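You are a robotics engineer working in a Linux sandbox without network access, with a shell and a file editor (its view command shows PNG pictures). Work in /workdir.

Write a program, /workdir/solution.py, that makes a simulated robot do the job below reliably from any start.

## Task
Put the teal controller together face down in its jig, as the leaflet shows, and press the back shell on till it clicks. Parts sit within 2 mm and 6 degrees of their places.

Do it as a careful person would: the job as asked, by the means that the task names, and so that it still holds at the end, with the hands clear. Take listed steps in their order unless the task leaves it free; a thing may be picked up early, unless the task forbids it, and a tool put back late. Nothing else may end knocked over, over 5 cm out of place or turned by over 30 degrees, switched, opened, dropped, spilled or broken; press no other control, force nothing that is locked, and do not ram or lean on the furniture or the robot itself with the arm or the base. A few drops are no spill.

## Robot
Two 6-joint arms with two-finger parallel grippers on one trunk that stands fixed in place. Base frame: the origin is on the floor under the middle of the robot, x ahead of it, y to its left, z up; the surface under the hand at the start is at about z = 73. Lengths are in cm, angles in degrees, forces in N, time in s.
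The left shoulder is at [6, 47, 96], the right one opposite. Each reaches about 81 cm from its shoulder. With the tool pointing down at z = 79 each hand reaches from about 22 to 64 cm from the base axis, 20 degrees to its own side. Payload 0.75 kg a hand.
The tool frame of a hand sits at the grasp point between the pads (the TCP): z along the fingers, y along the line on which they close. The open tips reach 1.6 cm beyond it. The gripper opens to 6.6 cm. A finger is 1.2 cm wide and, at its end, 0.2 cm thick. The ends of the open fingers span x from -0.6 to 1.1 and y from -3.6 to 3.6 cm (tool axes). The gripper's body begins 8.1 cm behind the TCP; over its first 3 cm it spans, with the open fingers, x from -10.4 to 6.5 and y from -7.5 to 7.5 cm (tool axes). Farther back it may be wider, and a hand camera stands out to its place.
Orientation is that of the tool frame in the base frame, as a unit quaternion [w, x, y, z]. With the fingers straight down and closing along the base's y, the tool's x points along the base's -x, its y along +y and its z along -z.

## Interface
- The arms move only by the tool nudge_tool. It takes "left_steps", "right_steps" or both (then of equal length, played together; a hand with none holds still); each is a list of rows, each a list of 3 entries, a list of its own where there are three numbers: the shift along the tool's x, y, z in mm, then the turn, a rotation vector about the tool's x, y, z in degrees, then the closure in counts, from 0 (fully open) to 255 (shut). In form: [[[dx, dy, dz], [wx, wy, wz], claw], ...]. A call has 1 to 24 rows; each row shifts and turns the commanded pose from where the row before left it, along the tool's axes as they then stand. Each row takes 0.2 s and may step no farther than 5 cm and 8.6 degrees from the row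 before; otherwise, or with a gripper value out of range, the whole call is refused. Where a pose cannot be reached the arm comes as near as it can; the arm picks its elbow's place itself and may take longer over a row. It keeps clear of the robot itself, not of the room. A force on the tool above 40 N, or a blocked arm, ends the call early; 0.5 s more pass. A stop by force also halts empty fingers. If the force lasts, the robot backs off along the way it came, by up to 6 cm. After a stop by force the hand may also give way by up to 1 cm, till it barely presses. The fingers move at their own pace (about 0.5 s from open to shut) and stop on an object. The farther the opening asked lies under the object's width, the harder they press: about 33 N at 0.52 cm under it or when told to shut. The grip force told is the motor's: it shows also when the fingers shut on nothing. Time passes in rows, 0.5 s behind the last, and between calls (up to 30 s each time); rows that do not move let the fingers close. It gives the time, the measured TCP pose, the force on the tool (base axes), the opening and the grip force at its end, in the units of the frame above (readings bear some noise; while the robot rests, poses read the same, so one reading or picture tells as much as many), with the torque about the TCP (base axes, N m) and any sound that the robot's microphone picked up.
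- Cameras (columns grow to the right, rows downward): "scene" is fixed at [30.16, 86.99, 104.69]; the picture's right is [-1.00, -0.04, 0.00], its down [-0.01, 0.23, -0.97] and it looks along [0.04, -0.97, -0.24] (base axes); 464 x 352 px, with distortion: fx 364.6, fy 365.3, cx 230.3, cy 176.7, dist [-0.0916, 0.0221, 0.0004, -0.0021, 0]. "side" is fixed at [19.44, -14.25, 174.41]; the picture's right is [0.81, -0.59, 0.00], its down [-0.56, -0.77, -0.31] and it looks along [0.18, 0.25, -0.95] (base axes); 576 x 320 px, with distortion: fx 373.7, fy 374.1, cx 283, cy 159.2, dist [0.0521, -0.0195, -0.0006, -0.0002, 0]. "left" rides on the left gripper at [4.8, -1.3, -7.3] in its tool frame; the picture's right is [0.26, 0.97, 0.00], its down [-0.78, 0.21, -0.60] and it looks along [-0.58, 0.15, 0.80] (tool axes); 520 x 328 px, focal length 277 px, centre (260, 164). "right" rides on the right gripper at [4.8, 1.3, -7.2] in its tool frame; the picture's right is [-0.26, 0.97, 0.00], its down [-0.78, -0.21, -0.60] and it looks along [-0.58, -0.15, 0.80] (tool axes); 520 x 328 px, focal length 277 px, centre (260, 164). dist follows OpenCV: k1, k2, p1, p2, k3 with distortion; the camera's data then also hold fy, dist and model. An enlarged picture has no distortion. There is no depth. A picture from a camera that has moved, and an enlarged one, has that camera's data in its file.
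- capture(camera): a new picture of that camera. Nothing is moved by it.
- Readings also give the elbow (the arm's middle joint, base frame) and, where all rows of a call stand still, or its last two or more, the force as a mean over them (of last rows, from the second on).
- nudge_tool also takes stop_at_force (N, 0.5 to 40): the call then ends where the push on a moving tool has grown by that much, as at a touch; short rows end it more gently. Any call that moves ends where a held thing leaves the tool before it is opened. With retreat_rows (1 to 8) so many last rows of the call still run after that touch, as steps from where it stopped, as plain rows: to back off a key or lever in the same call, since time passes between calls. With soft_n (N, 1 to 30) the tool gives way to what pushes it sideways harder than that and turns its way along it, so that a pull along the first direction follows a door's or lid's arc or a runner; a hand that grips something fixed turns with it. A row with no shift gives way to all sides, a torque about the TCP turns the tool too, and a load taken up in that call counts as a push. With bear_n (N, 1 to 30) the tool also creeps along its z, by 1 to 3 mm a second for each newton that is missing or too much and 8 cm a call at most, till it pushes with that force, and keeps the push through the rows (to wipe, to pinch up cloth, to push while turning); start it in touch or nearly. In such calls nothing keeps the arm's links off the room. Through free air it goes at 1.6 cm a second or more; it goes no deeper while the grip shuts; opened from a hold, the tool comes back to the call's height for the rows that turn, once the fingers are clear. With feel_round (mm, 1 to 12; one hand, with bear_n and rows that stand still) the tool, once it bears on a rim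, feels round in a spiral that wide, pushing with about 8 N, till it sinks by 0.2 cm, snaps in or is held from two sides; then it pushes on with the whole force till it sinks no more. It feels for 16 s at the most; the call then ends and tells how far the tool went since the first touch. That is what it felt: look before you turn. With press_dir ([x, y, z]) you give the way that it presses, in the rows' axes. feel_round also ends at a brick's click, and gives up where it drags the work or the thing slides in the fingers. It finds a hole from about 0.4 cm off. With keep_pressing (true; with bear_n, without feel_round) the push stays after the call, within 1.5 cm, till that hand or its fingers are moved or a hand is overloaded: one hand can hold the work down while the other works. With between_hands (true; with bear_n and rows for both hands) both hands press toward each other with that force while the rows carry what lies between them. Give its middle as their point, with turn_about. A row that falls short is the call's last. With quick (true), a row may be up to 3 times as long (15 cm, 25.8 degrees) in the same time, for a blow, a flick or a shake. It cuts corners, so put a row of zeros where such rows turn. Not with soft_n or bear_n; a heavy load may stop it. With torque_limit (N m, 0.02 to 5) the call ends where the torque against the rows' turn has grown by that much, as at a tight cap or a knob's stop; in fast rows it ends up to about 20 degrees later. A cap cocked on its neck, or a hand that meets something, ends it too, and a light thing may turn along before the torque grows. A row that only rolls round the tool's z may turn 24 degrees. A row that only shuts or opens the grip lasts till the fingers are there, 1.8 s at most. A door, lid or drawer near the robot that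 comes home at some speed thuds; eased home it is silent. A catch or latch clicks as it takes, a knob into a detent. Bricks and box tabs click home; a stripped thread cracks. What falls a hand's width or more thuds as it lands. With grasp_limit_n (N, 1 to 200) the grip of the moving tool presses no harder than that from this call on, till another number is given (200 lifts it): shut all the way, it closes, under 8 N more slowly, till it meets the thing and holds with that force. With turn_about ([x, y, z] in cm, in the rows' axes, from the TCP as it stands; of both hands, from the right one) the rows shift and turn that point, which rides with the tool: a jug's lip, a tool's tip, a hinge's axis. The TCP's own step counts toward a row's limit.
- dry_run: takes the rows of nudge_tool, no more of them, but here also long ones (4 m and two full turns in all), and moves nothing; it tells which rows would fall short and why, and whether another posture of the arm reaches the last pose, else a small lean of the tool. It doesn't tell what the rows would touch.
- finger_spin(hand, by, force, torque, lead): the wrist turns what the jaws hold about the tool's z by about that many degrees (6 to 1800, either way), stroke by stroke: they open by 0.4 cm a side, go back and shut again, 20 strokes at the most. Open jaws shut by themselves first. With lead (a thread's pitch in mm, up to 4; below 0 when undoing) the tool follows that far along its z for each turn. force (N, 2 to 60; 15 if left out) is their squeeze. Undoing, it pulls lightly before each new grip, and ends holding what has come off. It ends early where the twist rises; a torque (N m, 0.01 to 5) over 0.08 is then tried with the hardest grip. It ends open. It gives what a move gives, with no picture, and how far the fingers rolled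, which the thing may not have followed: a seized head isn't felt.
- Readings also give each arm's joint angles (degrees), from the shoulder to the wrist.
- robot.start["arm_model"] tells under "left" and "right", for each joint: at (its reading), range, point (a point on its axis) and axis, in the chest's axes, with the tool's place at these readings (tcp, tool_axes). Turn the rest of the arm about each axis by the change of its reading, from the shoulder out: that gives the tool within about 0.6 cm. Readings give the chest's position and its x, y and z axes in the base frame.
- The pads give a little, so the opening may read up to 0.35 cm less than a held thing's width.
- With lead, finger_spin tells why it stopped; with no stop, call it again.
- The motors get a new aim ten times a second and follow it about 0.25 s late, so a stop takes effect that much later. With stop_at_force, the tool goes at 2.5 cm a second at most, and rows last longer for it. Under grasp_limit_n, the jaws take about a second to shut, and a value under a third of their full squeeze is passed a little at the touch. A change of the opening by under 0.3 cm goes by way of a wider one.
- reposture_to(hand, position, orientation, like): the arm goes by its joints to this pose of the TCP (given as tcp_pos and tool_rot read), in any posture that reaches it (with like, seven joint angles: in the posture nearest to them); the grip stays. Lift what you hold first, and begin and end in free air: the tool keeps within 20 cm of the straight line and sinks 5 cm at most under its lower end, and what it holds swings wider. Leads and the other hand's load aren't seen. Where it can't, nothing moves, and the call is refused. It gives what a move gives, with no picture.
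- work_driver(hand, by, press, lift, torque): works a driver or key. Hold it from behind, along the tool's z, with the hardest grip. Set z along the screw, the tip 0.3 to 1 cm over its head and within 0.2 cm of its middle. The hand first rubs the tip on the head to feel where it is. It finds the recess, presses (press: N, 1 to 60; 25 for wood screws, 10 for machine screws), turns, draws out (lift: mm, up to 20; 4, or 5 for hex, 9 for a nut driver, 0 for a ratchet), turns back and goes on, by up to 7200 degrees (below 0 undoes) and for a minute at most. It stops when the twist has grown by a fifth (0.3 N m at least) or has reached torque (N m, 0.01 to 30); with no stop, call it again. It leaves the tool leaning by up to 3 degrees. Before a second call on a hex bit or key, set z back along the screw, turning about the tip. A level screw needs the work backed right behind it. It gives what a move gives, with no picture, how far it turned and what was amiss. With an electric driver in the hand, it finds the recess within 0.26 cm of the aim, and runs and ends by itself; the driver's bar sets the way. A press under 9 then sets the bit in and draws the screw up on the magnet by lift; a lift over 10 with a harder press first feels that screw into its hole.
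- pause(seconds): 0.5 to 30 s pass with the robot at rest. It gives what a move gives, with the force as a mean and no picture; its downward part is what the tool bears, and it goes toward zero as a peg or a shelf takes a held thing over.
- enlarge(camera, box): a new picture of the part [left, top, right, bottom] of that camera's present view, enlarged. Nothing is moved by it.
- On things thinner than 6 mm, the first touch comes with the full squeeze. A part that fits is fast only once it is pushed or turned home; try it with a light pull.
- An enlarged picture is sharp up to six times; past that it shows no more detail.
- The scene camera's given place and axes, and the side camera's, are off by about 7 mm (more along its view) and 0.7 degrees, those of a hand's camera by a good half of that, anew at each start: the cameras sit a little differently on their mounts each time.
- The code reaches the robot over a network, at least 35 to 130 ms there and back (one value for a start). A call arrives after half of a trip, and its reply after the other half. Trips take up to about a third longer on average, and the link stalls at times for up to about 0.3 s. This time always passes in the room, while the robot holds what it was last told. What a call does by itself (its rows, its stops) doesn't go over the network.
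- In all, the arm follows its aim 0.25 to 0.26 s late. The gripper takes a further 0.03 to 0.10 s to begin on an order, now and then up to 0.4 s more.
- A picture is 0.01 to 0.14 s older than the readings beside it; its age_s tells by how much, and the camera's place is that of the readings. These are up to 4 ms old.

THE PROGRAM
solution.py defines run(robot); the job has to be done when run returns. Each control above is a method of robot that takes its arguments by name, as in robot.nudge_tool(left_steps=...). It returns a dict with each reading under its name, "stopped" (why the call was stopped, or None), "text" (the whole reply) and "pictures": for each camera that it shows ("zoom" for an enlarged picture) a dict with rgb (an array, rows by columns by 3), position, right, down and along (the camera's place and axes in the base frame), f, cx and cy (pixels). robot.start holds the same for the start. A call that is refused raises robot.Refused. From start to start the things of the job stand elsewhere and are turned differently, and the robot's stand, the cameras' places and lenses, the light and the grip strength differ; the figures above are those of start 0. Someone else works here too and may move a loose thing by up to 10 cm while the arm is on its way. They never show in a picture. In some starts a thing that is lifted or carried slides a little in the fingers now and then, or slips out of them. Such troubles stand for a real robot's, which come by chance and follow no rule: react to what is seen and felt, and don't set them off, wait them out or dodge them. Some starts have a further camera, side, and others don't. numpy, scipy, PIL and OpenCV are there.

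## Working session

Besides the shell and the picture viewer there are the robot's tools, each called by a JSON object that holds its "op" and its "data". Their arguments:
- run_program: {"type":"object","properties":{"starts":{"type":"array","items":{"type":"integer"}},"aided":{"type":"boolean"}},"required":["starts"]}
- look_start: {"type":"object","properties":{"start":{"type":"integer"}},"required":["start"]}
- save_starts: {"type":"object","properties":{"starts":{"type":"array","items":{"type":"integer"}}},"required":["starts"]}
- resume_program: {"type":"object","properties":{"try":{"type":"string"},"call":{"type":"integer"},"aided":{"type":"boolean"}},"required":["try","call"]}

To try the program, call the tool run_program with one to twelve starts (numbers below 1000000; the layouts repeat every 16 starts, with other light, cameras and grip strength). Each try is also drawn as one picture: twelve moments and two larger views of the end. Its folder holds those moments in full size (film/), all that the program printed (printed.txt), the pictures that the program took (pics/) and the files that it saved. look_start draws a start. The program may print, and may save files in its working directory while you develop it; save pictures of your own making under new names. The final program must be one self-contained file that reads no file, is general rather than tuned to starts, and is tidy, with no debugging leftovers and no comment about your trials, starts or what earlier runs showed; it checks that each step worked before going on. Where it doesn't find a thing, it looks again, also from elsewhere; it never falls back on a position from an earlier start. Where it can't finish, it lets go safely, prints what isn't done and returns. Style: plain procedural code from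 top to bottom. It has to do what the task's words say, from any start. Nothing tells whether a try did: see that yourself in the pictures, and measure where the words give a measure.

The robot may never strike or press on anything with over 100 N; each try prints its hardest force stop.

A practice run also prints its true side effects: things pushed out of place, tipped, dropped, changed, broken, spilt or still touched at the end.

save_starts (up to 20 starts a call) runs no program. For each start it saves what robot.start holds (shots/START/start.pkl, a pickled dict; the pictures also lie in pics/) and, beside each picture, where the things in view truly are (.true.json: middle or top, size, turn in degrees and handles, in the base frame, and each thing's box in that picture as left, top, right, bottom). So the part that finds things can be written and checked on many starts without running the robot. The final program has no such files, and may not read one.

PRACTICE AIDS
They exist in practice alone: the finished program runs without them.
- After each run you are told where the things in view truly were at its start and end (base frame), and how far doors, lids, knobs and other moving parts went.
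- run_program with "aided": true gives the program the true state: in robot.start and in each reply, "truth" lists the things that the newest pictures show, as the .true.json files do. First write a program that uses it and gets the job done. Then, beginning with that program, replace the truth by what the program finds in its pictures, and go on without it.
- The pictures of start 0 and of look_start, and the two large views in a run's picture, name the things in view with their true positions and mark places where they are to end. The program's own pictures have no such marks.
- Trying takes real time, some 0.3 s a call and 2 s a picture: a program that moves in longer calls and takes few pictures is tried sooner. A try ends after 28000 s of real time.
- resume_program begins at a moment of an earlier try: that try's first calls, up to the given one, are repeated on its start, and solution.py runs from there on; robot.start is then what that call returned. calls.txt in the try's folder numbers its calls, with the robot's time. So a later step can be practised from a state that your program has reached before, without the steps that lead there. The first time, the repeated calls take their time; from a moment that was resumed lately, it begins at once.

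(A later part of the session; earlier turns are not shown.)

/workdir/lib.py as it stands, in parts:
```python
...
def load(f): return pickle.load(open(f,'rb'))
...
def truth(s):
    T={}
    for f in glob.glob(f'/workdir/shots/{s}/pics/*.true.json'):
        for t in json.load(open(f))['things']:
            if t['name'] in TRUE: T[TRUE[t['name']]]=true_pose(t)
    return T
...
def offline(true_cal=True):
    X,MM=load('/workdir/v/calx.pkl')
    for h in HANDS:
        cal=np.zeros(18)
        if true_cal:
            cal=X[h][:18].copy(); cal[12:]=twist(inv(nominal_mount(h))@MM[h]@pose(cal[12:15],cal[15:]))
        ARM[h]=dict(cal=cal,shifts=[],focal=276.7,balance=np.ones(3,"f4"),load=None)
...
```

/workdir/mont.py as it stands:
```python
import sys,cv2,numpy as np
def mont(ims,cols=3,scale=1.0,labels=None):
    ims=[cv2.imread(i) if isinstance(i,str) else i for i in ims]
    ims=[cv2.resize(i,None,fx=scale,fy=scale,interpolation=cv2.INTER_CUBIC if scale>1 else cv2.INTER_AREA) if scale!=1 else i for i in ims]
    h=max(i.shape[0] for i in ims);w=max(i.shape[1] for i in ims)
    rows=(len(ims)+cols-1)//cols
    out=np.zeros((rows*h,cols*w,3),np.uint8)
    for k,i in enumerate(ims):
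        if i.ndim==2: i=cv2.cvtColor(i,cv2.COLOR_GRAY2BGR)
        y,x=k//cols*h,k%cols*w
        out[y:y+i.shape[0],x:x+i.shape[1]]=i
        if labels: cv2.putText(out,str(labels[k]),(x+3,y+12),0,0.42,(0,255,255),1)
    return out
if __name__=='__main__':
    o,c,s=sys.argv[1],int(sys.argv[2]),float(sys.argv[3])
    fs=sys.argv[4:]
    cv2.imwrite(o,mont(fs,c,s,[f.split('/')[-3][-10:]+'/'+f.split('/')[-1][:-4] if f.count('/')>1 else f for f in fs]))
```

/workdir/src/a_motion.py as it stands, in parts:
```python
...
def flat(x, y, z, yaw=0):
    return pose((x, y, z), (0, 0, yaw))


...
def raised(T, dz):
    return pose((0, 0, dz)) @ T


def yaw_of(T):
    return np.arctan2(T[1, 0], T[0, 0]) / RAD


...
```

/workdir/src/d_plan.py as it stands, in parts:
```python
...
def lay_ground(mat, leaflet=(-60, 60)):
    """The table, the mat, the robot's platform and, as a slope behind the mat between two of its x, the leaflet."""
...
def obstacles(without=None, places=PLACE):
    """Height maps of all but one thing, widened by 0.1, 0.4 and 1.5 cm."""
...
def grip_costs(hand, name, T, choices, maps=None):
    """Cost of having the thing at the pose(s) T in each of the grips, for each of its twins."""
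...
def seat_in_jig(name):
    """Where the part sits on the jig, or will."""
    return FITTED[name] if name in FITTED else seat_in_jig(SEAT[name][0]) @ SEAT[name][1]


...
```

```bash
cd /workdir && cat src/f_handle.py src/g_run.py harness.py solution.py brief.sh lib.py
```

```text
# ---------------------------------------------------------------- handling

PINCH, TIP = (.33, 0, 1.35), (.35, 0, 1.6)


def goal_of(name):
    return PLACE["jig"] @ seat_in_jig(name)


def widest_opening(name, tool, width):
    heights = obstacles(name)[1]
    for extra in (1.6, 1.1):
        opening = min(width + extra, FULL_OPEN)
        if clearance(tool, finger_points(opening), heights) > 0:
            return opening
    return min(width + .7, FULL_OPEN)


def approach(robot, hand, name, grip, start):
    """Brings the open fingers round the thing. Returns False where it turns out to lie otherwise than planned."""
    spin = pose(v=turn_of(PLACE[name][:3, :3].T @ start[:3, :3]))

    def tool():
        T = PLACE[name] @ spin
        is_round = name in RINGS or name == "key"
        return T @ flat(0, 0, 0, twist(inv(T) @ start)[5] * is_round) @ grip["pose"]

    make_room(robot, hand)
    planned = tool()
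    travel(robot, hand, raised(planned, HOVER), claw_for(widest_opening(name, planned, grip["width"])))
    if not examine(robot, hand, name, PLACE[name]):
        search(robot, name)
        return False
    change = twist(inv(planned) @ tool())
    if norm(change[:3]) > 2 or norm(change[3:]) > 12 or np.isinf(strain(hand, tool())):
        log("lies otherwise", change)
        return False
    tips = apply(tool(), finger_points(grip["width"]))[:, 2].min()
    top = apply(PLACE[name], MODEL[name]["skin"])[:, 2].max()
    settle(robot, hand, raised(tool(), np.clip(top - tips, 0, 1.3) + .3), (.3, .15, .3, 2.5), PINCH)
    if not examine(robot, hand, name, PLACE[name], .6):
        lift(robot, hand, HOVER)
        return False
    return settle(robot, hand, tool(), (.12, .05 if name in RINGS else .1, .07, 2), PINCH)


def check_load(robot, hand):
    """Looks how the hand's load sits in the fingers. Returns whether it is there."""
    arm = ARM[hand]
    name = arm["load"]
    tilt = .4 if name in RINGS else 2
    T = tool_at(hand) @ arm["held"]
    found = glance(robot, hand, name, [(turned(name, T, 4), [.2, .2, .2, tilt, tilt, 6], 0)], .3, .6)
    if not found or found["quality"] < .8:
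        swung = [tool_at(hand) @ pose(PINCH, (0, angle, 0)) @ pose(-np.array(PINCH)) @ arm["held"] for angle in (0, -12, 12, -25, 25)]
        slid = glance(robot, hand, name, [(turned(name, T, 8), [.5, .5, .5, 10, 10, 10], .04) for T in swung], 1.2, .62)
        found = max(found, slid, key=lambda f: f["quality"] if f else 0)
    if found:
        held = inv(tool_at(hand, found["view"]["q"])) @ found["pose"]
        log("held change", twist(inv(arm["held"]) @ held), "opening", arm["opening"])
        arm["held"] = held
    return bool(found)


def let_go(robot, hand, rise=HOVER):
    """Opens the fingers a little and draws them off upward."""
    arm = ARM[hand]
    PLACE[arm["load"]] = tool_at(hand) @ arm["held"]
    arm["load"] = None
    set_fingers(robot, hand, arm["width"] + .6)
    lift(robot, hand, rise)


def pick(robot, hand, name, grip, start):
    """Takes the thing up. Returns whether the hand holds it."""
    arm = ARM[hand]
    if not approach(robot, hand, name, grip, start):
        return False
    set_fingers(robot, hand, 0, grasp_limit_n=grip["squeeze"])
    held = min(twins(name, inv(tool_at(hand)) @ PLACE[name]), key=lambda twin: norm(twist(grip["pose"] @ twin)[3:]))
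    held[1, 3] = inv(grip["pose"])[1, 3]
    log("shut", arm["opening"], STATE["last"][hand + "_finger_force"], "grip error", twist(grip["pose"] @ held))
    arm.update(load=name, held=held, width=grip["width"])
    if name in ("sheet", "board") and PLACE[name][2, 3] > MAT_TOP + .6:
        np.maximum.at(ROOM["ground"], cells_of(apply(PLACE[name], MODEL[name]["skin"] * [1, .6, 0])), MAT_TOP + .9)
    if abs(arm["opening"] - grip["width"] + .1) < .45:
        lift(robot, hand, 1.5)
        if check_load(robot, hand):
            return True
        lift(robot, hand, PLACE[name][2, 3] - (tool_at(hand) @ held)[2, 3])
    let_go(robot, hand)
    return False


def vantage(hand, over):
    """A tool pose near over from which the jig shows past the hand's load, and the load not against its seat."""
    view = dict(wide_view(hand), opening=ARM[hand]["opening"])
    view["free"] = unhidden(view)
    hide_load(view)
    P = apply(PLACE["jig"], MODEL["jig"]["skin"][::97])
    shifts = np.array(list(itertools.product(range(-12, 13, 2), range(-12, 13, 2), (0, 2, 5))))
    shifts = shifts[norm(shifts[:, :2], axis=1) > 2.5]
    tools = np.array([pose(shift) @ over for shift in shifts])
    share = np.array([in_sight(view, apply(inv(T @ mount(hand)), P), ()).mean() for T in tools])
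    cost = strain(hand, tools) / 2 + norm(shifts, axis=1) / 2 + 40 * np.maximum(.55 - share, 0)
    return tools[(cost + 99 * (clearance(tools, hand_points(hand), obstacles()[2]) < 1)).argmin()]


def sight_jig_again(robot, hand, reach=2, spin=8):
    """Looks whether the jig stands about where it stood, and notes its pose."""
    found = glance(robot, hand, "jig", [(turned("jig", PLACE["jig"], spin), [.5, .5, .5, 1, 1, 3], 0)], reach, .55)
    if not found or found["seen"] < .67:
        return False
    log("jig change", twist(inv(PLACE["jig"]) @ found["pose"]))
    PLACE["jig"] = found["pose"]
    return True


def regain_jig(robot, hand):
    """Looks for the jig all round the place where it stood, past what the hand holds."""
    last, over = PLACE["jig"], raised(tool_at(hand), 6)
    for shift in at(np.r_[[[0, 0]], circle(0, 0, 7, 5)], 0):
        PLACE["jig"] = pose(shift) @ last
        travel(robot, hand, vantage(hand, over))
        if sight_jig_again(robot, hand, 12, 45):
            return True
    PLACE["jig"] = last
    return False


def sight_seat(robot, hand, name):
    """Refines the pose of what the held part goes into, from just above it. Returns whether it showed."""
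    view = snap(robot, hand, corners(name, goal_of(name), 2.5))
    hide_load(view)
    holder, T = SEAT[name][0], inv(camera(view)) @ PLACE["jig"]
    T, seen, share, _ = fit(view, MODEL["jig"], T, [.1, .1, .05, .2, .2, .5], .2)
    shown(view, MODEL["jig"], T, "seat change %s seen %.2f share %.2f" % (twist(inv(PLACE["jig"]) @ camera(view) @ T), seen, share))
    if is_small(name):
        own = dict(MODEL["jig"], edges=apply(FITTED[holder], MODEL[holder]["edges"]))
        T0 = T
        T = fit(view, own, T, [.04, .04, .03, .2, .2, .4], .05)[0]
        log("holder change", twist(inv(T0) @ T))
    if seen > .62:
        PLACE["jig"] = camera(view) @ T
    return seen > .62 or share < .03


def downhill(hand):
    """The way that the load goes, per degree, when only the shoulder lowers the arm."""
    return hand_jacobian(hand, ARM[hand]["held"][:3, 3])[:3, 1]


def sink(robot, hand, depth):
    """Lowers the load by the shoulder alone, which stops at a light touch."""
    slide(robot, hand, np.array([0, -depth / downhill(hand)[2], 0, 0, 0, 0]), .5, free=False)


def rub(robot, hand, shift, radius, depth):
    """Circles the load about a point that lies shift (x, y) away, bearing down lightly as if to sink by depth."""
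    arm = ARM[hand]
    J = hand_jacobian(hand, arm["held"][:3, 3]) * [1, 0, 0, 1, 1, 1] * np.array([1, 1, .3, .05, .05, .1])[:, None]
    sideways = np.linalg.solve(J.T @ J + np.eye(6) * 1e-4, J.T)[:, :2]
    path = np.vstack([circle(*shift, radius, 8), circle(*shift, radius / 2, 4), shift]) @ sideways.T
    aims = arm["q"] + arm["sag"] + path + np.sign(np.diff(path, axis=0, prepend=0).round(3)) * DRAG
    send(robot, hand, aims + [0, DRAG[1] - depth / downhill(hand)[2], 0, 0, 0, 0])


def feel_in(robot, hand, name, spin):
    """Lowers the held part onto its seat, again and again till it goes in. Returns whether it did."""
    arm, (_, _, entry, release) = ARM[hand], SEAT[name]

    def off():
        return (tool_at(hand) @ arm["held"])[:3, 3] - raised(goal_of(name), entry)[:3, 3]

    for dither in at(np.r_[np.zeros((2, 2)), circle(0, 0, .06, 4)[[0, 2, 1, 3]]], 0):
        if not sight_seat(robot, hand, name):
            return False
        way = downhill(hand)
        above = pose(way * .3 / way[2] + dither) @ raised(goal_of(name) @ spin, entry) @ inv(arm["held"])
        settle(robot, hand, above, (.06, .06, .12, 1.5 if is_small(name) else .6), arm["held"][:3, 3], way)
        log("before", off())
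        sink(robot, hand, off()[2] + .4)
        log("after", off(), arm["force"])
        if off()[2] > -.17 and name != "key":
            rub(robot, hand, -off()[:2], .1, off()[2] + .4)
            log("rubbed", off(), arm["force"])
        if off()[2] < -.17:
            sight_seat(robot, hand, name)
            log("seen at", off())
        if off()[2] < -.15:
            if off()[2] > release - entry + .1:
                step = np.r_[0, 0, release - entry - off()[2], 0, 0, 0]
                slide(robot, hand, np.linalg.solve(hand_jacobian(hand, arm["held"][:3, 3]), step), .5, free=False)
            log("down", off(), arm["force"])
            return True
        sink(robot, hand, -.45)
    return False


def insert(robot, hand, name):
    """Carries the held part to its seat and lets it go in there. Returns whether it went in."""
    arm, (_, _, entry, release) = ARM[hand], SEAT[name]

    def tool(height):
        return raised(goal_of(name) @ spin, entry + height) @ inv(arm["held"])

    for attempt in range(4):
        grip = dict(pose=inv(arm["held"]), width=arm["width"])
        cost = grip_costs(hand, name, raised(goal_of(name), release), [grip], obstacles())[:, 0]
        cost = np.minimum(cost, 50 + grip_costs(hand, name, goal_of(name), [grip])[:, 0])
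        spin = twins(name, np.eye(4))[cost.argmin()]
        if np.isinf(cost.min()):
            return False
        travel(robot, hand, vantage(hand, tool(2.5)))
        if not check_load(robot, hand):
            return False
        if not sight_jig_again(robot, hand):
            if not regain_jig(robot, hand):
                return False
            continue
        travel(robot, hand, tool(2))
        settle(robot, hand, tool(.6), (.2, .2, .25, 2), arm["held"][:3, 3])
        checkpoint("over " + name)
        if feel_in(robot, hand, name, spin):
            let_go(robot, hand, 2.5)
            return True
        lift(robot, hand, 2)
    return False


def is_seated(robot, hand, name):
    """Looks whether the part sits right; if so it becomes a part of the jig."""
    goal = min(twins(name, goal_of(name)), key=lambda twin: norm(twist(inv(PLACE[name]) @ twin)[3:]))
    seat = inv(PLACE["jig"]) @ goal
    look_aslant(robot, hand, (centre(name, goal) + centre("jig", PLACE["jig"])) / 2)
    view, whole = snap(robot, hand, corners("jig", PLACE["jig"], 1)), joined(MODEL["jig"], MODEL[name], seat)
    own = dict(whole, edges=whole["edges"][:-len(MODEL[name]["edges"])])
    T, seen, share = max((fit(view, own, inv(camera(view)) @ PLACE["jig"] @ pose(shift), [.4, .4, .3, 1, 1, 2], .3)[:3]
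                          for shift in at(np.r_[[[0, 0]], circle(0, 0, .4, 6)], 0)), key=lambda f: f[1])
    shown(view, own, T, "under %s seen %.2f share %.2f" % (twist(inv(PLACE["jig"]) @ camera(view) @ T), seen, share))
    if seen < .6:
        return False
    PLACE["jig"] = camera(view) @ T
    goal = PLACE["jig"] @ seat
    found = glance(robot, hand, name, [(turned(name, goal, 3), [.1, .1, .05, .5, .5, 4], 0)]
                   + [([raised(goal, h)], [.2, .2, .3, 6, 6, 4], .04) for h in (.3, .7)], .4, .6)
    if not found:
        return False
    # Distance is the least sure part of a sighting, so the part is slid along the line of sight to its seat's height.
    ray = centre(name, found["pose"]) - camera(found["view"])[:3, 3]
    high = (inv(goal) @ found["pose"])[2, 3]
    miss = twist(inv(goal) @ pose(-ray * high / ray[2]) @ found["pose"])
    log("SEATED", name, miss, "%.2f" % high)
    if norm(miss[:2]) > (.22 if is_small(name) else .35) or high > (.5 if is_small(name) else .3) or norm(miss[3:5]) > 7:
        PLACE[name] = found["pose"]
        return False
    FITTED[name] = seat @ flat(*miss[:2], 0, miss[5]) if name in ("sheet", "board") else seat
    MODEL["jig"] = joined(MODEL["jig"], MODEL[name], FITTED[name])
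    del PLACE[name]
    return True


def poke(robot, point, force):
    """Presses on a point from above with shut fingers. Returns the hand and the reply at the end of the push."""
    tools = np.array([flat(*point, azimuth) @ DOWN @ pose(v=(0, lean, 0)) @ pose(-np.array(TIP))
                      for azimuth in range(0, 360, 15) for lean in range(-30, 41, 5)])
    costs = [strain(hand, tools) + strain(hand, raised(tools, HOVER)) / 4 + 30 * (1 + tools[:, 2, 2])
             + norm(joints_for(hand, tools) - ARM[hand]["q"], axis=1) / 100 for hand in HANDS]
    k, best = np.unravel_index(np.nan_to_num(costs, nan=np.inf).argmin(), (2, len(tools)))
    hand, tool = HANDS[k], tools[best]
    make_room(robot, hand)
    travel(robot, hand, raised(tool, 2.5), claw=250)
    last = PLACE["jig"]
    sight_jig_again(robot, hand)
    settle(robot, hand, raised(PLACE["jig"] @ inv(last) @ tool, .4), (.3, .3, .2, 3), TIP)
    reply = send(robot, hand, [ARM[hand]["aim"]] * 20, bear_n=force)
    log("POKE", force, "lean %.0f" % tilt_of(tool @ DOWN), apply(tool_at(hand), TIP) - point, ARM[hand]["force"], reply["text"])
    lift(robot, hand, HOVER)
    return hand, reply


def put_down(robot, hand, name, stop):
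    """Sets the held thing down at a resting place."""
    arm = ARM[hand]
    cost = grip_costs(hand, name, stop, [dict(pose=inv(arm["held"]), width=arm["width"])])[:, 0]
    stop = twins(name, stop)[cost.argmin()]
    travel(robot, hand, raised(stop, 2.5) @ inv(arm["held"]))
    check_load(robot, hand)
    settle(robot, hand, raised(stop, .5) @ inv(arm["held"]), (.4, .4, .2, 3), arm["held"][:3, 3])
    sink(robot, hand, .9)
    log("put down at", (tool_at(hand) @ arm["held"])[:3, 3])
    let_go(robot, hand)


def fit_part(robot, name):
    """Gets one part into its seat. Returns whether it sits there."""
    for attempt in range(8):
        cost, hand, grip, start, stop = plan_move(name, raised(goal_of(name), SEAT[name][3]))
        log("PLAN", name, "%.1f" % cost, hand, "lean %.0f" % (np.arcsin(grip["pose"][2, 0]) / RAD), grip["width"], stop if stop is None else stop[:2, 3])
        if not np.isfinite(cost):
            return False
        if not pick(robot, hand, name, grip, start):
            continue
        if stop is not None:
            put_down(robot, hand, name, stop)
        elif not insert(robot, hand, name):
            return False
        else:
            return is_seated(robot, hand, name)
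    return False


def run(robot):
    set_up_arms(robot)
    if not survey(robot):
        return
    checkpoint("surveyed")
    for name in SEAT:
        if not fit_part(robot, name):
            log("FAILED", name)
            return
        checkpoint("done " + name)
# development harness: exec'd after the sources, logs to files
import pickle,time,traceback,os
LOG=open('log.txt','w',buffering=1)
STATE=dict(t=0,n=0,truth={},calls=0,views=[])
TRUE={'controller jig':'jig','front shell':'front','main board':'board','rubber key sheet':'sheet','back shell':'back','pouch battery':'battery','vibration motor':'motor','direction key':'key',
 **{c+' pad button':c for c in RINGS}}
np.set_printoptions(precision=2,suppress=True,linewidth=200)
def log(*a): print('%6.1f c%d'%(STATE['t'],STATE['calls']),*a,file=LOG)
class Spy:
    def __init__(s,r): s.r=r; s.start=r.start; s.Refused=r.Refused; s.see(r.start)
    def see(s,d):
        STATE['t']=d.get('time_s',STATE['t'])
        for t in d.get('truth') or []: STATE['truth'][TRUE.get(t['name'],t['name'])]=t
    def __getattr__(s,k):
        f=getattr(s.r,k)
        def g(**kw):
            d=f(**kw); s.see(d); STATE['calls']+=1
            if d.get('stopped'): log('STOPPED',d['stopped'])
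            for l in d.get('text','').split('\n'):
                if 'sound' in l.lower() or 'heard' in l or 'click' in l or 'thud' in l: log('SOUND',l)
            STATE['last']=d
            return d
        return g
def draw(view,items):
    im=(255*(np.clip(view['image'],0,255)/255)**.7).astype('u1')[...,::-1].copy()
    for m,T,col in items:
        m=MODEL[m] if isinstance(m,str) else m
        P,_=edge_points(m,inv(T)[:3,3],max(4*norm(T[:3,3])/view['f'],.02))
        for u in pixels(view,apply(T,P)):
            if 0<=u[0]<im.shape[1] and 0<=u[1]<im.shape[0]: im[int(u[1]),int(u[0])]=col
    return im
def slim(v): return {**{k:x for k,x in v.items() if k not in('colours','image','free')},'image':v['image'].astype('u1')}
def true_err(name,T):
    t=STATE['truth'].get(name)
    if not t: return ''
    return 'err %s yaw %.1f tilt(true) %s'%(centre(name,T)[:2]-t['centre'][:2],wrap(yaw_of(T)-t['yaw'],MODEL[name]['period'] or 1e-9),t['tilt'])+' z %.2f'%(T[2,3]-t['foot_top_z'][0])
os.makedirs('o',exist_ok=True)
_recognise=recognise
def recognise(view,name,hypotheses,reach,covers=(),**kw):
    t=time.time(); f=_recognise(view,name,hypotheses,reach,covers,**kw); n=STATE['n']=STATE['n']+1
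    im=draw(view,[(name,inv(camera(view))@x['pose'],(0,255,255)) for x in f[:1]])
    cv2.putText(im,'%d %s %.2f'%(n,name,f[0]['quality'] if f else 0),(3,322),0,.5,(0,255,0),1); cv2.imwrite('o/%03d.jpg'%n,im)
    pickle.dump(dict(view=slim(view),name=name,hyp=hypotheses,reach=reach,covers=covers,kw=kw,cal={h:ARM[h]['cal'] for h in HANDS},bal={h:ARM[h]['balance'] for h in HANDS},fitted=dict(FITTED),held={h:(ARM[h]['load'],ARM[h].get('held')) for h in HANDS},found=f,truth=STATE['truth'].get(name)),open('o/%03d.pkl'%n,'wb'))
    if f: x=f[0]; log('see#%d'%n,name,view['hand'][0],'r%.1f q %.2f seen %.2f paint %.2f share %.2f next %.2f'%(reach,x['quality'],x['seen'],x['paint'],x['share'],f[1]['quality'] if len(f)>1 else 0),x['pose'][:3,3],'yaw %.1f tilt %.1f'%(yaw_of(x['pose']),tilt_of(x['pose'])),'' if ARM[view['hand']]['load'] else true_err(name,x['pose']),'%.1fs'%(time.time()-t))
    else: log('see#%d'%n,name,'nothing')
    return f
_find_mat=find_mat
def find_mat(views):
    t=time.time(); _find_mat(views)
    pickle.dump(dict(views=[slim(v) for v in views],cal={h:ARM[h]['cal'] for h in HANDS},sightings=SIGHTINGS,spots=SPOTS,truth=STATE['truth']),open('survey.pkl','wb'))
    log('mat',ROOM['mat'][:2,3],yaw_of(ROOM['mat']),STATE['truth'].get('project mat',{}).get('centre'),[ARM[h]['balance'] for h in HANDS],'%.1fs'%(time.time()-t))
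_survey=survey
def survey(robot):
    r=_survey(robot)
    for h in HANDS: log('cal',h,ARM[h]['cal'])
    for n,T in PLACE.items(): log('found',n,T[:3,3],'%.0f'%yaw_of(T),true_err(n,T))
    return r
_take=take_readings
def take_readings(reply):
    _take(reply)
    for h in HANDS:
        a=ARM[h]
        if 'aim' in a and abs(a['aim']-a['q']).max()>STATE.get('devlim',3.5) or 'short' in reply.get('text',''):
            log('DEVIATE',h,'aim',a.get('aim'),'q',a['q'],[l for l in reply['text'].split('\n') if 'short' in l])
_follow=follow
def follow(robot,hand,path,*a,**k):
    if STATE.get('paths'): log('path',hand,ARM[hand]['q'],'\n',np.array(path).round(0))
    return _follow(robot,hand,path,*a,**k)

def checkpoint(label):
    log('CHECKPOINT',label)
    pickle.dump(dict(ARM=ARM,PLACE=PLACE,ROOM=ROOM,FITTED=FITTED,jig=MODEL['jig'],calls=STATE['calls'],label=label),open('cp%d.pkl'%STATE['calls'],'wb'))
def restore(robot,f):
    d=pickle.load(open(f,'rb'))
    for k in ('ARM','PLACE','ROOM','FITTED'): globals()[k].clear(); globals()[k].update(d[k])
    MODEL['jig']=d['jig']; STATE['calls']=d['calls']
_run=run
def run(robot):
    robot=Spy(robot)
    try: (experiment if 'experiment' in globals() else _run)(robot)
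    except Exception: log('CRASH',traceback.format_exc()); print('CRASH')
    log('END')

TRACE=[]
def trace(show,*a):
    if show is None: TRACE.append(a); return
    if show:
        for a in TRACE: print('   #',*a,file=LOG)
    TRACE.clear()
def shown(view,m,T,text):
    n=STATE['n']=STATE['n']+1; im=draw(view,[(m,T,(0,255,255))]); cv2.putText(im,'%d seat'%n,(3,322),0,.5,(0,255,0),1); cv2.imwrite('o/%03d.jpg'%n,im)
    pickle.dump(dict(view=slim(view),T=T,fitted=dict(FITTED),cal={h:ARM[h]['cal'] for h in HANDS},held={h:(ARM[h]['load'],ARM[h].get('held')) for h in HANDS}),open('o/%03d.pkl'%n,'wb'))
    log('see#%d'%n,text)
import glob
for _f in sorted(glob.glob('/workdir/src/[a-y]_*.py'))+['/workdir/harness.py']+glob.glob('/workdir/exp.py'): exec(compile(open(_f).read(),_f,'exec'))
#!/bin/bash
# brief.sh rundir from-pattern : very compact log
sed -n "/${2:-surveyed}/,\$p" $1/log.txt | grep -v '^   #\|holder change\|CHECKPOINT over\|settled [0-9] ' | sed 's/^ *[0-9.]* c/c/; s/ next.*\] yaw/ yaw/; s/ [0-9]\.[0-9]s$//; s/ tilt(true) 0//; s/\([^0-9]\)0\./\1./g; s/\[ */[/g; s/ *\]/]/g; s/see#/#/; s/ share / sh /; s/ paint / p /; s/ seen / s /; s/ None//; s/ opening / o /' | tr -s ' ' | cut -c1-${3:-120}
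import glob,pickle,json,time,os,sys
for _f in sorted(glob.glob('/workdir/src/[a-y]_*.py')): exec(compile(open(_f).read(),_f,'exec'))
from mont import mont
def log(*a): pass
def checkpoint(a): pass
def trace(*a): pass
def shown(*a): pass
np.set_printoptions(precision=2,suppress=True,linewidth=200)
TRUE={'controller jig':'jig','front shell':'front','main board':'board','rubber key sheet':'sheet','back shell':'back','pouch battery':'battery','vibration motor':'motor','direction key':'key',
 **{c+' pad button':c for c in RINGS}}
def load(f): return pickle.load(open(f,'rb'))
def true_pose(t): return flat(t['centre'][0],t['centre'][1],t['foot_top_z'][0],t['yaw'])
def truth(s):
    T={}
    for f in glob.glob(f'/workdir/shots/{s}/pics/*.true.json'):
        for t in json.load(open(f))['things']:
            if t['name'] in TRUE: T[TRUE[t['name']]]=true_pose(t)
    return T
def draw(view,items,scale=1,dim=True):
    im=np.clip(view['image'],0,255).astype('u1')[...,::-1].copy()
    if dim: im[view['free']==0]=(im[view['free']==0]*.6+[0,0,50]).astype('u1')
    im=cv2.resize(im,None,fx=scale,fy=scale,interpolation=cv2.INTER_CUBIC)
    for m,T,col in items:
        m=MODEL[m] if isinstance(m,str) else m
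        P,_=edge_points(m,inv(T)[:3,3],max(4*norm(T[:3,3])/view['f']/scale,.02))
        for u in pixels(view,apply(T,P))*scale:
            if 0<=u[0]<im.shape[1] and 0<=u[1]<im.shape[0]: im[int(u[1]),int(u[0])]=col
    return im
def offline(true_cal=True):
    X,MM=load('/workdir/v/calx.pkl')
    for h in HANDS:
        cal=np.zeros(18)
        if true_cal:
            cal=X[h][:18].copy(); cal[12:]=twist(inv(nominal_mount(h))@MM[h]@pose(cal[12:15],cal[15:]))
        ARM[h]=dict(cal=cal,shifts=[],focal=276.7,balance=np.ones(3,"f4"),load=None)
def old_view(f):
    d=load(f); take_readings(d['read'])
    h=min(HANDS,key=lambda h:norm(d['position']-np.array(d['read'][h+'_tcp_pos'])))
    v=dict(hand=h,q=ARM[h]['q'].copy(),opening=ARM[h]['opening'],f=d['f'],centre=np.array([d['cx'],d['cy']]),image=np.array(d['rgb'],np.float32))
    v['free']=unhidden(v); return v
def review(f):
    d=load(f); v=d['view']
    for h in HANDS:
        ARM.setdefault(h,dict(shifts=[],focal=276.7,balance=np.ones(3,'f4'),load=None))
        ARM[h]['cal']=d['cal'][h]
        if 'bal' in d: ARM[h]['balance']=d['bal'][h]
        ARM[h]['load'],ARM[h]['held']=d.get('held',{}).get(h,(None,None))
    v['image']=v['image'].astype('f4'); v['free']=unhidden(v)
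    MODEL['jig']=jig_model(); FITTED.clear(); FITTED['jig']=np.eye(4)
    for n,T in d.get('fitted',{}).items():
        if n!='jig': FITTED[n]=T; MODEL['jig']=joined(MODEL['jig'],MODEL[n],T)
    if ARM[v['hand']]['load'] not in (None,d.get('name')): hide_load(v)
    return d,v
```

```bash
cd /workdir && ls runs/029_start9 runs/029_start9/film; cat runs/029_start9/printed.txt | tail -20; tail -30 runs/029_start9/calls.txt | cut -c1-200; grep -h SOUND runs/*/log.txt | sed 's/.*SOUND//' | sort | uniq -c; ls start0/pics
```

```text
runs/029_start9:
calls.txt
cp511.pkl
film
film.png
log.txt
o
pics
printed.txt
solution.py

runs/029_start9/film:
00_655s.png
01_655s.png
02_693s.png
03_693s.png
04_693s.png
05_730s.png
06_730s.png
07_770s.png
08_770s.png
09_770s.png
10_771s.png
11_771s.png
CRASH
490 736.7 s nudge_tool
491 737.5 s nudge_tool
492 739.0 s nudge_tool
493 740.3 s nudge_tool
494 740.4 s capture
495 741.5 s nudge_tool
496 742.3 s nudge_tool
497 743.0 s nudge_tool
498 743.8 s nudge_tool
499 744.6 s nudge_tool
500 745.4 s nudge_tool
501 746.5 s nudge_tool
502 748.3 s nudge_tool
503 750.0 s nudge_tool
504 751.8 s nudge_tool
505 753.1 s nudge_tool
506 753.9 s nudge_tool
507 754.9 s nudge_tool
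508 756.4 s nudge_tool
509 759.9 s nudge_tool
510 759.9 s enlarge
511 760.1 s enlarge
512 763.2 s nudge_tool
513 764.2 s nudge_tool
514 765.0 s nudge_tool
515 766.3 s nudge_tool
516 767.4 s nudge_tool
517 768.5 s nudge_tool
518 769.7 s nudge_tool
519 771.2 s nudge_tool
      1  heard: snap
000_left.json
000_left.png
000_right.json
000_right.png
000_scene.json
000_scene.png
000_side.json
000_side.png
```

View /workdir/runs/029_start9/film.png

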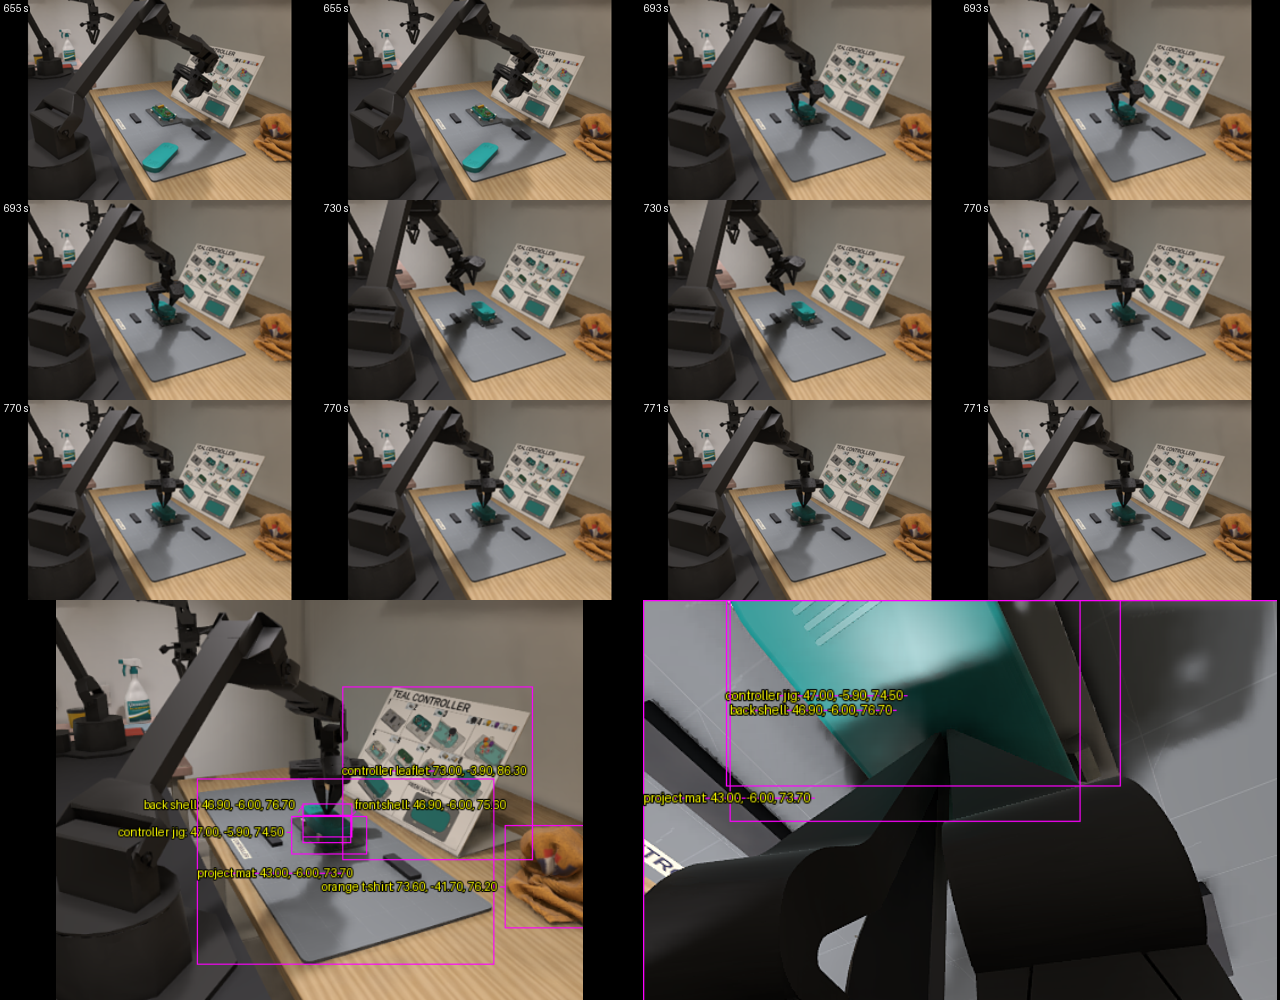

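```bash
cd /workdir && ls v | head -80; ls pics | head; cat runs/029_start9/log.txt | tail -40 | cut -c1-250
```

```text
M.pkl
a.png
b.png
board.pkl
board2.pkl
c.png
cal.pkl
calx.pkl
fit_back.png
fit_battery.png
fit_board.png
fit_front.png
fit_jig.png
fit_key.png
fit_motor.png
fit_sheet.png
fit_yellow.png
jig.pkl
jig2.pkl
mos.png
sheet.pkl
sheet2.pkl
shell.pkl
shell2.pkl
 739.0 c492 shut 5.7 21.4 grip error [ 0.15  0.   -0.16  0.04 -0.02  0.16]
 740.3 c494 see#3 back r r0.3 q 0.95 seen 0.86 paint 1.00 share 0.58 next 0.95 [46.67 -5.06 77.1 ] yaw -89.2 tilt 0.6  0.2s
 740.3 c494 held change [-0.04 -0.02  0.11  0.59  0.61 -0.41] opening 5.7
 740.3 c494 jig was [46.7  -5.36 73.73] -88.71830933109678
 740.3 c494 jig now [46.76 -5.5  73.73] -89.36020456759259
 745.4 c500 settled 6 [ 0.52  0.    0.3  -0.43  0.48  0.21]
 745.4 c500 above [-0.3   0.37  0.61 -2.66  0.3  -0.14] [-1.  1.]
 746.5 c501 sunk [-0.17  0.26  0.13 -2.98 -0.   -0.4 ] [-4.9 -4.2  4.1]
 748.3 c502 stage [ 0.03  0.04  0.08 -2.6   0.15 -0.67] [10.4  7.7 11.3] [47.2, -5.8, 76.8]
 750.0 c503 SOUND heard: snap
 750.0 c503 stage [ 0.17 -0.1  -0.08 -0.23 -0.18 -0.38] [ 5.6  4.1 11.6] [47.0, -6.0, 76.7]
 751.8 c504 stage [ 0.22 -0.13 -0.06  0.51  0.23 -0.38] [13.6 14.7  6.5] [46.9, -6.0, 76.7]
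 753.1 c505 stage [ 0.17 -0.11 -0.07 -0.2  -0.23 -0.32] [-6.4 -5.6 12. ] [46.9, -6.0, 76.7]
 753.9 c506 relaxed [ 0.16 -0.1  -0.07 -0.19 -0.22 -0.32]
 759.9 c510 see#4 under [-0.03 -0.11 -0.1   0.37 -0.27  0.01] seen 0.81 share 0.82
 759.9 c511 see#5 back r r0.4 q 0.90 seen 0.81 paint 1.00 share 1.00 next 0.90 [46.69 -5.54 75.89] yaw -89.6 tilt 1.1 err [-0.33  0.46] yaw 0.4 tilt(true) 0 z 0.09 0.3s
 759.9 c511 SEATED back [ 0.05 -0.01  0.    0.75  0.04 -0.24] 0.09
 759.9 c511 RESULT True {'name': 'back shell', 'centre': [47.0, -6.0, 76.7], 'size': [14.0, 5.8, 1.7], 'yaw': -90.0, 'tilt': 0, 'foot_top_z': [75.8, 77.5]} {'name': 'front shell', 'centre': [47.0, -6.0, 75.6], 'size': [14.0, 5.8, 1.9], 'yaw': -90.0, 
 759.9 c511 CHECKPOINT laid
 765.0 c514 settled 2 [-0.23 -0.23  0.11  0.1   0.03 -0.03]
 767.4 c516 PUSH 3 [ 0.06 -0.1   0.23] [ 5.7  4.3 15.5] [-0.13, 0.07, 0.0] [-0.01  1.93  1.19 -0.29  0.17 -0.04] []
 768.5 c517 PUSH 6 [ 0.04 -0.13  0.23] [-1.5 -1.4 23.4] [0.33, -0.18, -0.05] [-0.06  3.33  1.56 -0.28  0.72 -0.08] []
 769.7 c518 DEVIATE right aim [ 43.98  59.32  55.08   0.33  71.   148.86] q [ 44.15  55.5   52.2    1.12  70.3  148.72] []
 769.7 c518 PUSH 9 [ 0.01 -0.17  0.22] [-2.5 -2.1 31.2] [0.29, -0.28, -0.03] [-0.04  4.58  2.23 -0.5   1.02 -0.03] []
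 771.2 c519 STOPPED stopped in row 3 (right hand): the force on the tool passed its limit at 41 N (the readings are from after the stop); the commanded pose is now the measured one
 771.2 c519 DEVIATE right aim [ 44.02  60.59  55.71   0.03  71.48 148.89] q [ 44.22  55.49  52.2    1.    70.32 148.7 ] []
 771.2 c519 CRASH Traceback (most recent call last):
  File "/workdir/harness.py", line 80, in run
    try: (experiment if 'experiment' in globals() else _run)(robot)
         ~~~~~~~~~~~~~~~~~~~~~~~~~~~~~~~~~~~~~~~~~~~~~~~~~~~^^^^^^^
  File "/workdir/exp.py", line 42, in experiment
    push(robot,(3,6,9,12,15,18,22,26))
    ~~~~^^^^^^^^^^^^^^^^^^^^^^^^^^^^^^
  File "/workdir/exp.py", line 26, in push
    text=send(robot,hand,spaced(hand,[arm['q']+arm['sag']+bearing(hand,TIP,[0,0,-F])],.7),give=30)
  File "/workdir/src/a_motion.py", line 189, in send
    raise Mishap(hand)
<run_path>.Mishap: right

 771.2 c519 END
```

```bash
cd /workdir && cat t4.py && time python3 t4.py 2>&1 | cut -c1-220
```

```text
from lib import *
offline(False)
for s in range(16):
    allt={t['name']:t for f in glob.glob(f'shots/{s}/pics/*.true.json') for t in json.load(open(f))['things']}
    PLACE.clear(); PLACE.update(truth(s)); m=allt['project mat']; lay_ground(flat(*m['centre'][:2],MAT_TOP,-90))
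    for n in PLACE:
        if n not in('sheet','board'): PLACE[n][2,3]=MAT_TOP
    jig=PLACE['jig']
    if jig[1,0]>0: jig=jig@flat(0,0,0,180)
    out=f'{s} jig {jig[:2,3]} {yaw_of(jig):.0f}: '; t=time.time()
    for n in SEAT:
        goal=jig@seat_in_jig(n)
        if n not in PLACE: out+=f'{n} ? '; continue
        c,h,g,T,stop=plan_move(n,raised(goal,SEAT[n][3]))
        lean=np.degrees(np.arcsin(g['pose'][2,0]))
        out+=f"{n[:3]} {c:.0f}{h[0].upper()}{lean:.0f}{'x' if abs(g['pose'][0,1])>.9 and n!='key' else ''}{'*' if stop is not None else ''} "
        PLACE[n]=goal
    print(out,'%.0fs'%(time.time()-t))
0 jig [47.  4.] -90: fro 0L15 key 1L-15 pur 0L5 ora 0L10 whi 0L5 yel 0L5 she 0L15 boa 1R30 bat 4R45 mot 0R25 bac 1R25  0s
1 jig [57.6 23.3] -83: fro 0L15 key 0L-10 pur 0L-0 ora 0L-0 whi 0L-0 yel 0L-0 she 0L15 boa 6L40x bat 4R15* mot 0L15 bac 4L-15  2s
2 jig [56.7 -6.2] -73: fro infL-20 key 6L-5* pur 4R25 ora 4L35 whi 6L40 yel 2R25 she infL-20 boa 4R20x bat 6R15* mot 1R25x bac infL-20  5s
3 jig [52. -6.] -90: fro 6L20* key 0R-10 pur 4L30 ora 3L25 whi 4L30 yel 2R20 she 0R25 boa 0R25 bat 3R35x mot 0R20 bac 0R25  1s
4 jig [47. -6.] -90: fro 2L30 key 2R-20 pur 2R15 ora 1L20 whi 2L25 yel 2L20 she 0R15 boa 0R15 bat 0R20 mot 0R10 bac 0R15  0s
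5 jig [47. -6.] -90: fro 5L20* key 2R-20 pur 2L25 ora 1L20 whi 1R15 yel 2L20 she 0R15 boa 0R15 bat 1L25 mot 1R5 bac 0R15  1s
6 jig [53.  7.] -89: fro 1L20 key 2L-25 pur 0L10 ora 0L10 whi 0L10 yel 10R40* she 1L25 boa 16R15x* bat 4R15* mot 6R15* bac 4R15*  6s
7 jig [ 47. -11.] -90: fro 4L15* key 1R-15 pur 0R5 ora 3L30 whi 0R5 yel 0R10 she 0R15 boa 0R15 bat 0R15 mot 0R15 bac 0R15  1s
8 jig [54.2 -7.6] -86: fro 5L15* key 6L-15* pur 3R25 ora 2R25 whi 4R30 yel 6R40 she 1R25 boa 1R25 bat 6L15* mot 1R20 bac 1R25  3s
9 jig [47. -6.] -90: fro 2L30 key 4L-5* pur 2L25 ora 1R15 whi 1R15 yel 2L20 she 0R15 boa 0R15 bat 0R20 mot 0R10 bac 0R15  2s
10 jig [54.8 -7.6] -80: fro infL-20 key 5L-5* pur 7L45 ora 2R25 whi 2R25 yel 2R20 she 2R30 boa 2R30 bat 6L15* mot 1R15x bac 2R30  5s
11 jig [57. -6.] -90: fro 9L15* key 3R-25 pur 8R45 ora 6L40 whi 9L50 yel 6R40 she 3R40 boa 4R35 bat infL-20 mot 1R30 bac 3R30  6s
12 jig [46.3  4.2] -102: fro 0L20 key infL-30 pur 0L5 ora 1L20 whi 0L5 yel 0L-0 she 0L20 boa 1R25 bat 2R35 mot 0R15 bac 1R25  1s
13 jig [ 52. -11.] -90: fro 6L30* key 0R-5 pur 4R25 ora 5R40 whi 5R40 yel 4L-0* she 0R15 boa 0R15 bat 0R20 mot 0R20 bac 0R15  3s
14 jig [52. -1.] -90: fro 3L35 key 5L-5* pur 3L25 ora 1L20 whi 2L25 yel 2L20 she 2R30 boa 2R30 bat 5R15* mot infL-20 bac 2R30  3s
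15 jig [52. -1.] -90: fro 2L35 key 1R-15 pur 2L25 ora 1L20 whi 2L25 yel 2L20 she 2R30 boa 2R30 bat 5R15* mot 1R25 bac 2R25  1s
real	0m41.852s
user	0m46.991s
sys	0m3.333s
```

```bash
cd /workdir && cat > t5.py <<'E'
from lib import *
offline(False)
def setup(s):
    allt={t['name']:t for f in glob.glob(f'shots/{s}/pics/*.true.json') for t in json.load(open(f))['things']}
    PLACE.clear(); PLACE.update(truth(s)); m=allt['project mat']; lay_ground(flat(*m['centre'][:2],MAT_TOP,-90))
    for n in PLACE:
        if n not in('sheet','board'): PLACE[n][2,3]=MAT_TOP
    if PLACE['jig'][1,0]>0: PLACE['jig']=PLACE['jig']@flat(0,0,0,180)
    return allt
if __name__=='__main__':
  for s,names in ((2,('front','sheet','back')),(10,('front',)),(11,('battery','front','white')),(12,('key',)),(14,('motor',)),(6,('board','yellow'))):
    allt=setup(s); jig=PLACE['jig']
    print(s,'jig',jig[:2,3],yaw_of(jig),'mat',allt['project mat']['centre'])
    for n in SEAT:
        goal=jig@seat_in_jig(n)
        if n in names:
            maps=obstacles(n); own=np.array([g['cost'] for g in GRIPS[n]])
            print('  ',n,PLACE[n][:3,3],'%.0f'%yaw_of(PLACE[n]),[(h,)+tuple('%.1f'%(grip_costs(h,n,T,GRIPS[n],mm)+own).min() for T,mm in ((PLACE[n],None),(PLACE[n],maps),(raised(goal,SEAT[n][3]),None),(raised(goal,SEAT[n][3]),maps))) for h in HANDS])
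            print('      near',[(o,(PLACE[o][:2,3]-PLACE[n][:2,3]).round(1).tolist()) for o in PLACE if o!=n and norm(PLACE[o][:2,3]-PLACE[n][:2,3])<9])
        PLACE[n]=goal
E
python3 t5.py
```

```text
2 jig [56.7 -6.2] -73.00000000000001 mat [48.0, -11.0, 73.7]
   front [56.6 15.8 73.6] -176 [('left', '0.1', '0.1', 'inf', 'inf'), ('right', 'inf', 'inf', 'inf', 'inf')]
      near []
   sheet [40.5 -9.  74.5] -94 [('left', '1.6', '1.6', 'inf', 'inf'), ('right', '0.0', '0.0', 'inf', 'inf')]
      near []
   back [ 35.6 -27.7  73.6] 95 [('left', 'inf', 'inf', 'inf', 'inf'), ('right', '0.0', '0.0', 'inf', 'inf')]
      near []
10 jig [54.8 -7.6] -80.0 mat [48.0, -6.0, 73.7]
   front [58.7 10.7 73.6] -102 [('left', 'inf', 'inf', 'inf', 'inf'), ('right', 'inf', 'inf', '2.3', '2.3')]
      near []
11 jig [57. -6.] -90.0 mat [53.0, -6.0, 73.7]
   front [54.9 23.4 73.6] 102 [('left', '0.0', '0.0', 'inf', 'inf'), ('right', 'inf', 'inf', '2.9', '2.9')]
      near []
   white [44.3 24.3 73.6] 74 [('left', '0.0', '0.0', '8.6', '8.6'), ('right', 'inf', 'inf', '4.1', '6.0')]
      near []
   battery [ 38.5 -16.8  73.6] -49 [('left', 'inf', 'inf', 'inf', 'inf'), ('right', '0.0', '0.0', 'inf', 'inf')]
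      near []
12 jig [46.3  4.2] -102.0 mat [43.0, -6.0, 73.7]
   key [55.8  0.2 73.6] -23 [('left', 'inf', 'inf', '0.7', '1.2'), ('right', 'inf', 'inf', '0.8', '0.9')]
      near []
14 jig [52. -1.] -90.0 mat [48.0, -1.0, 73.7]
   motor [ 64.4 -25.1  73.6] -38 [('left', 'inf', 'inf', 'inf', 'inf'), ('right', '1.4', 'inf', '0.5', '0.5')]
      near []
6 jig [53.  7.] -89.00000000000001 mat [48.0, -1.0, 73.7]
   yellow [60.3 -2.4 73.6] 91 [('left', 'inf', 'inf', '0.2', '0.2'), ('right', '5.6', '5.6', 'inf', 'inf')]
      near []
   board [ 57.5 -20.5  74.5] -97 [('left', 'inf', 'inf', '0.5', '0.5'), ('right', '0.1', '0.1', 'inf', 'inf')]
      near []
```

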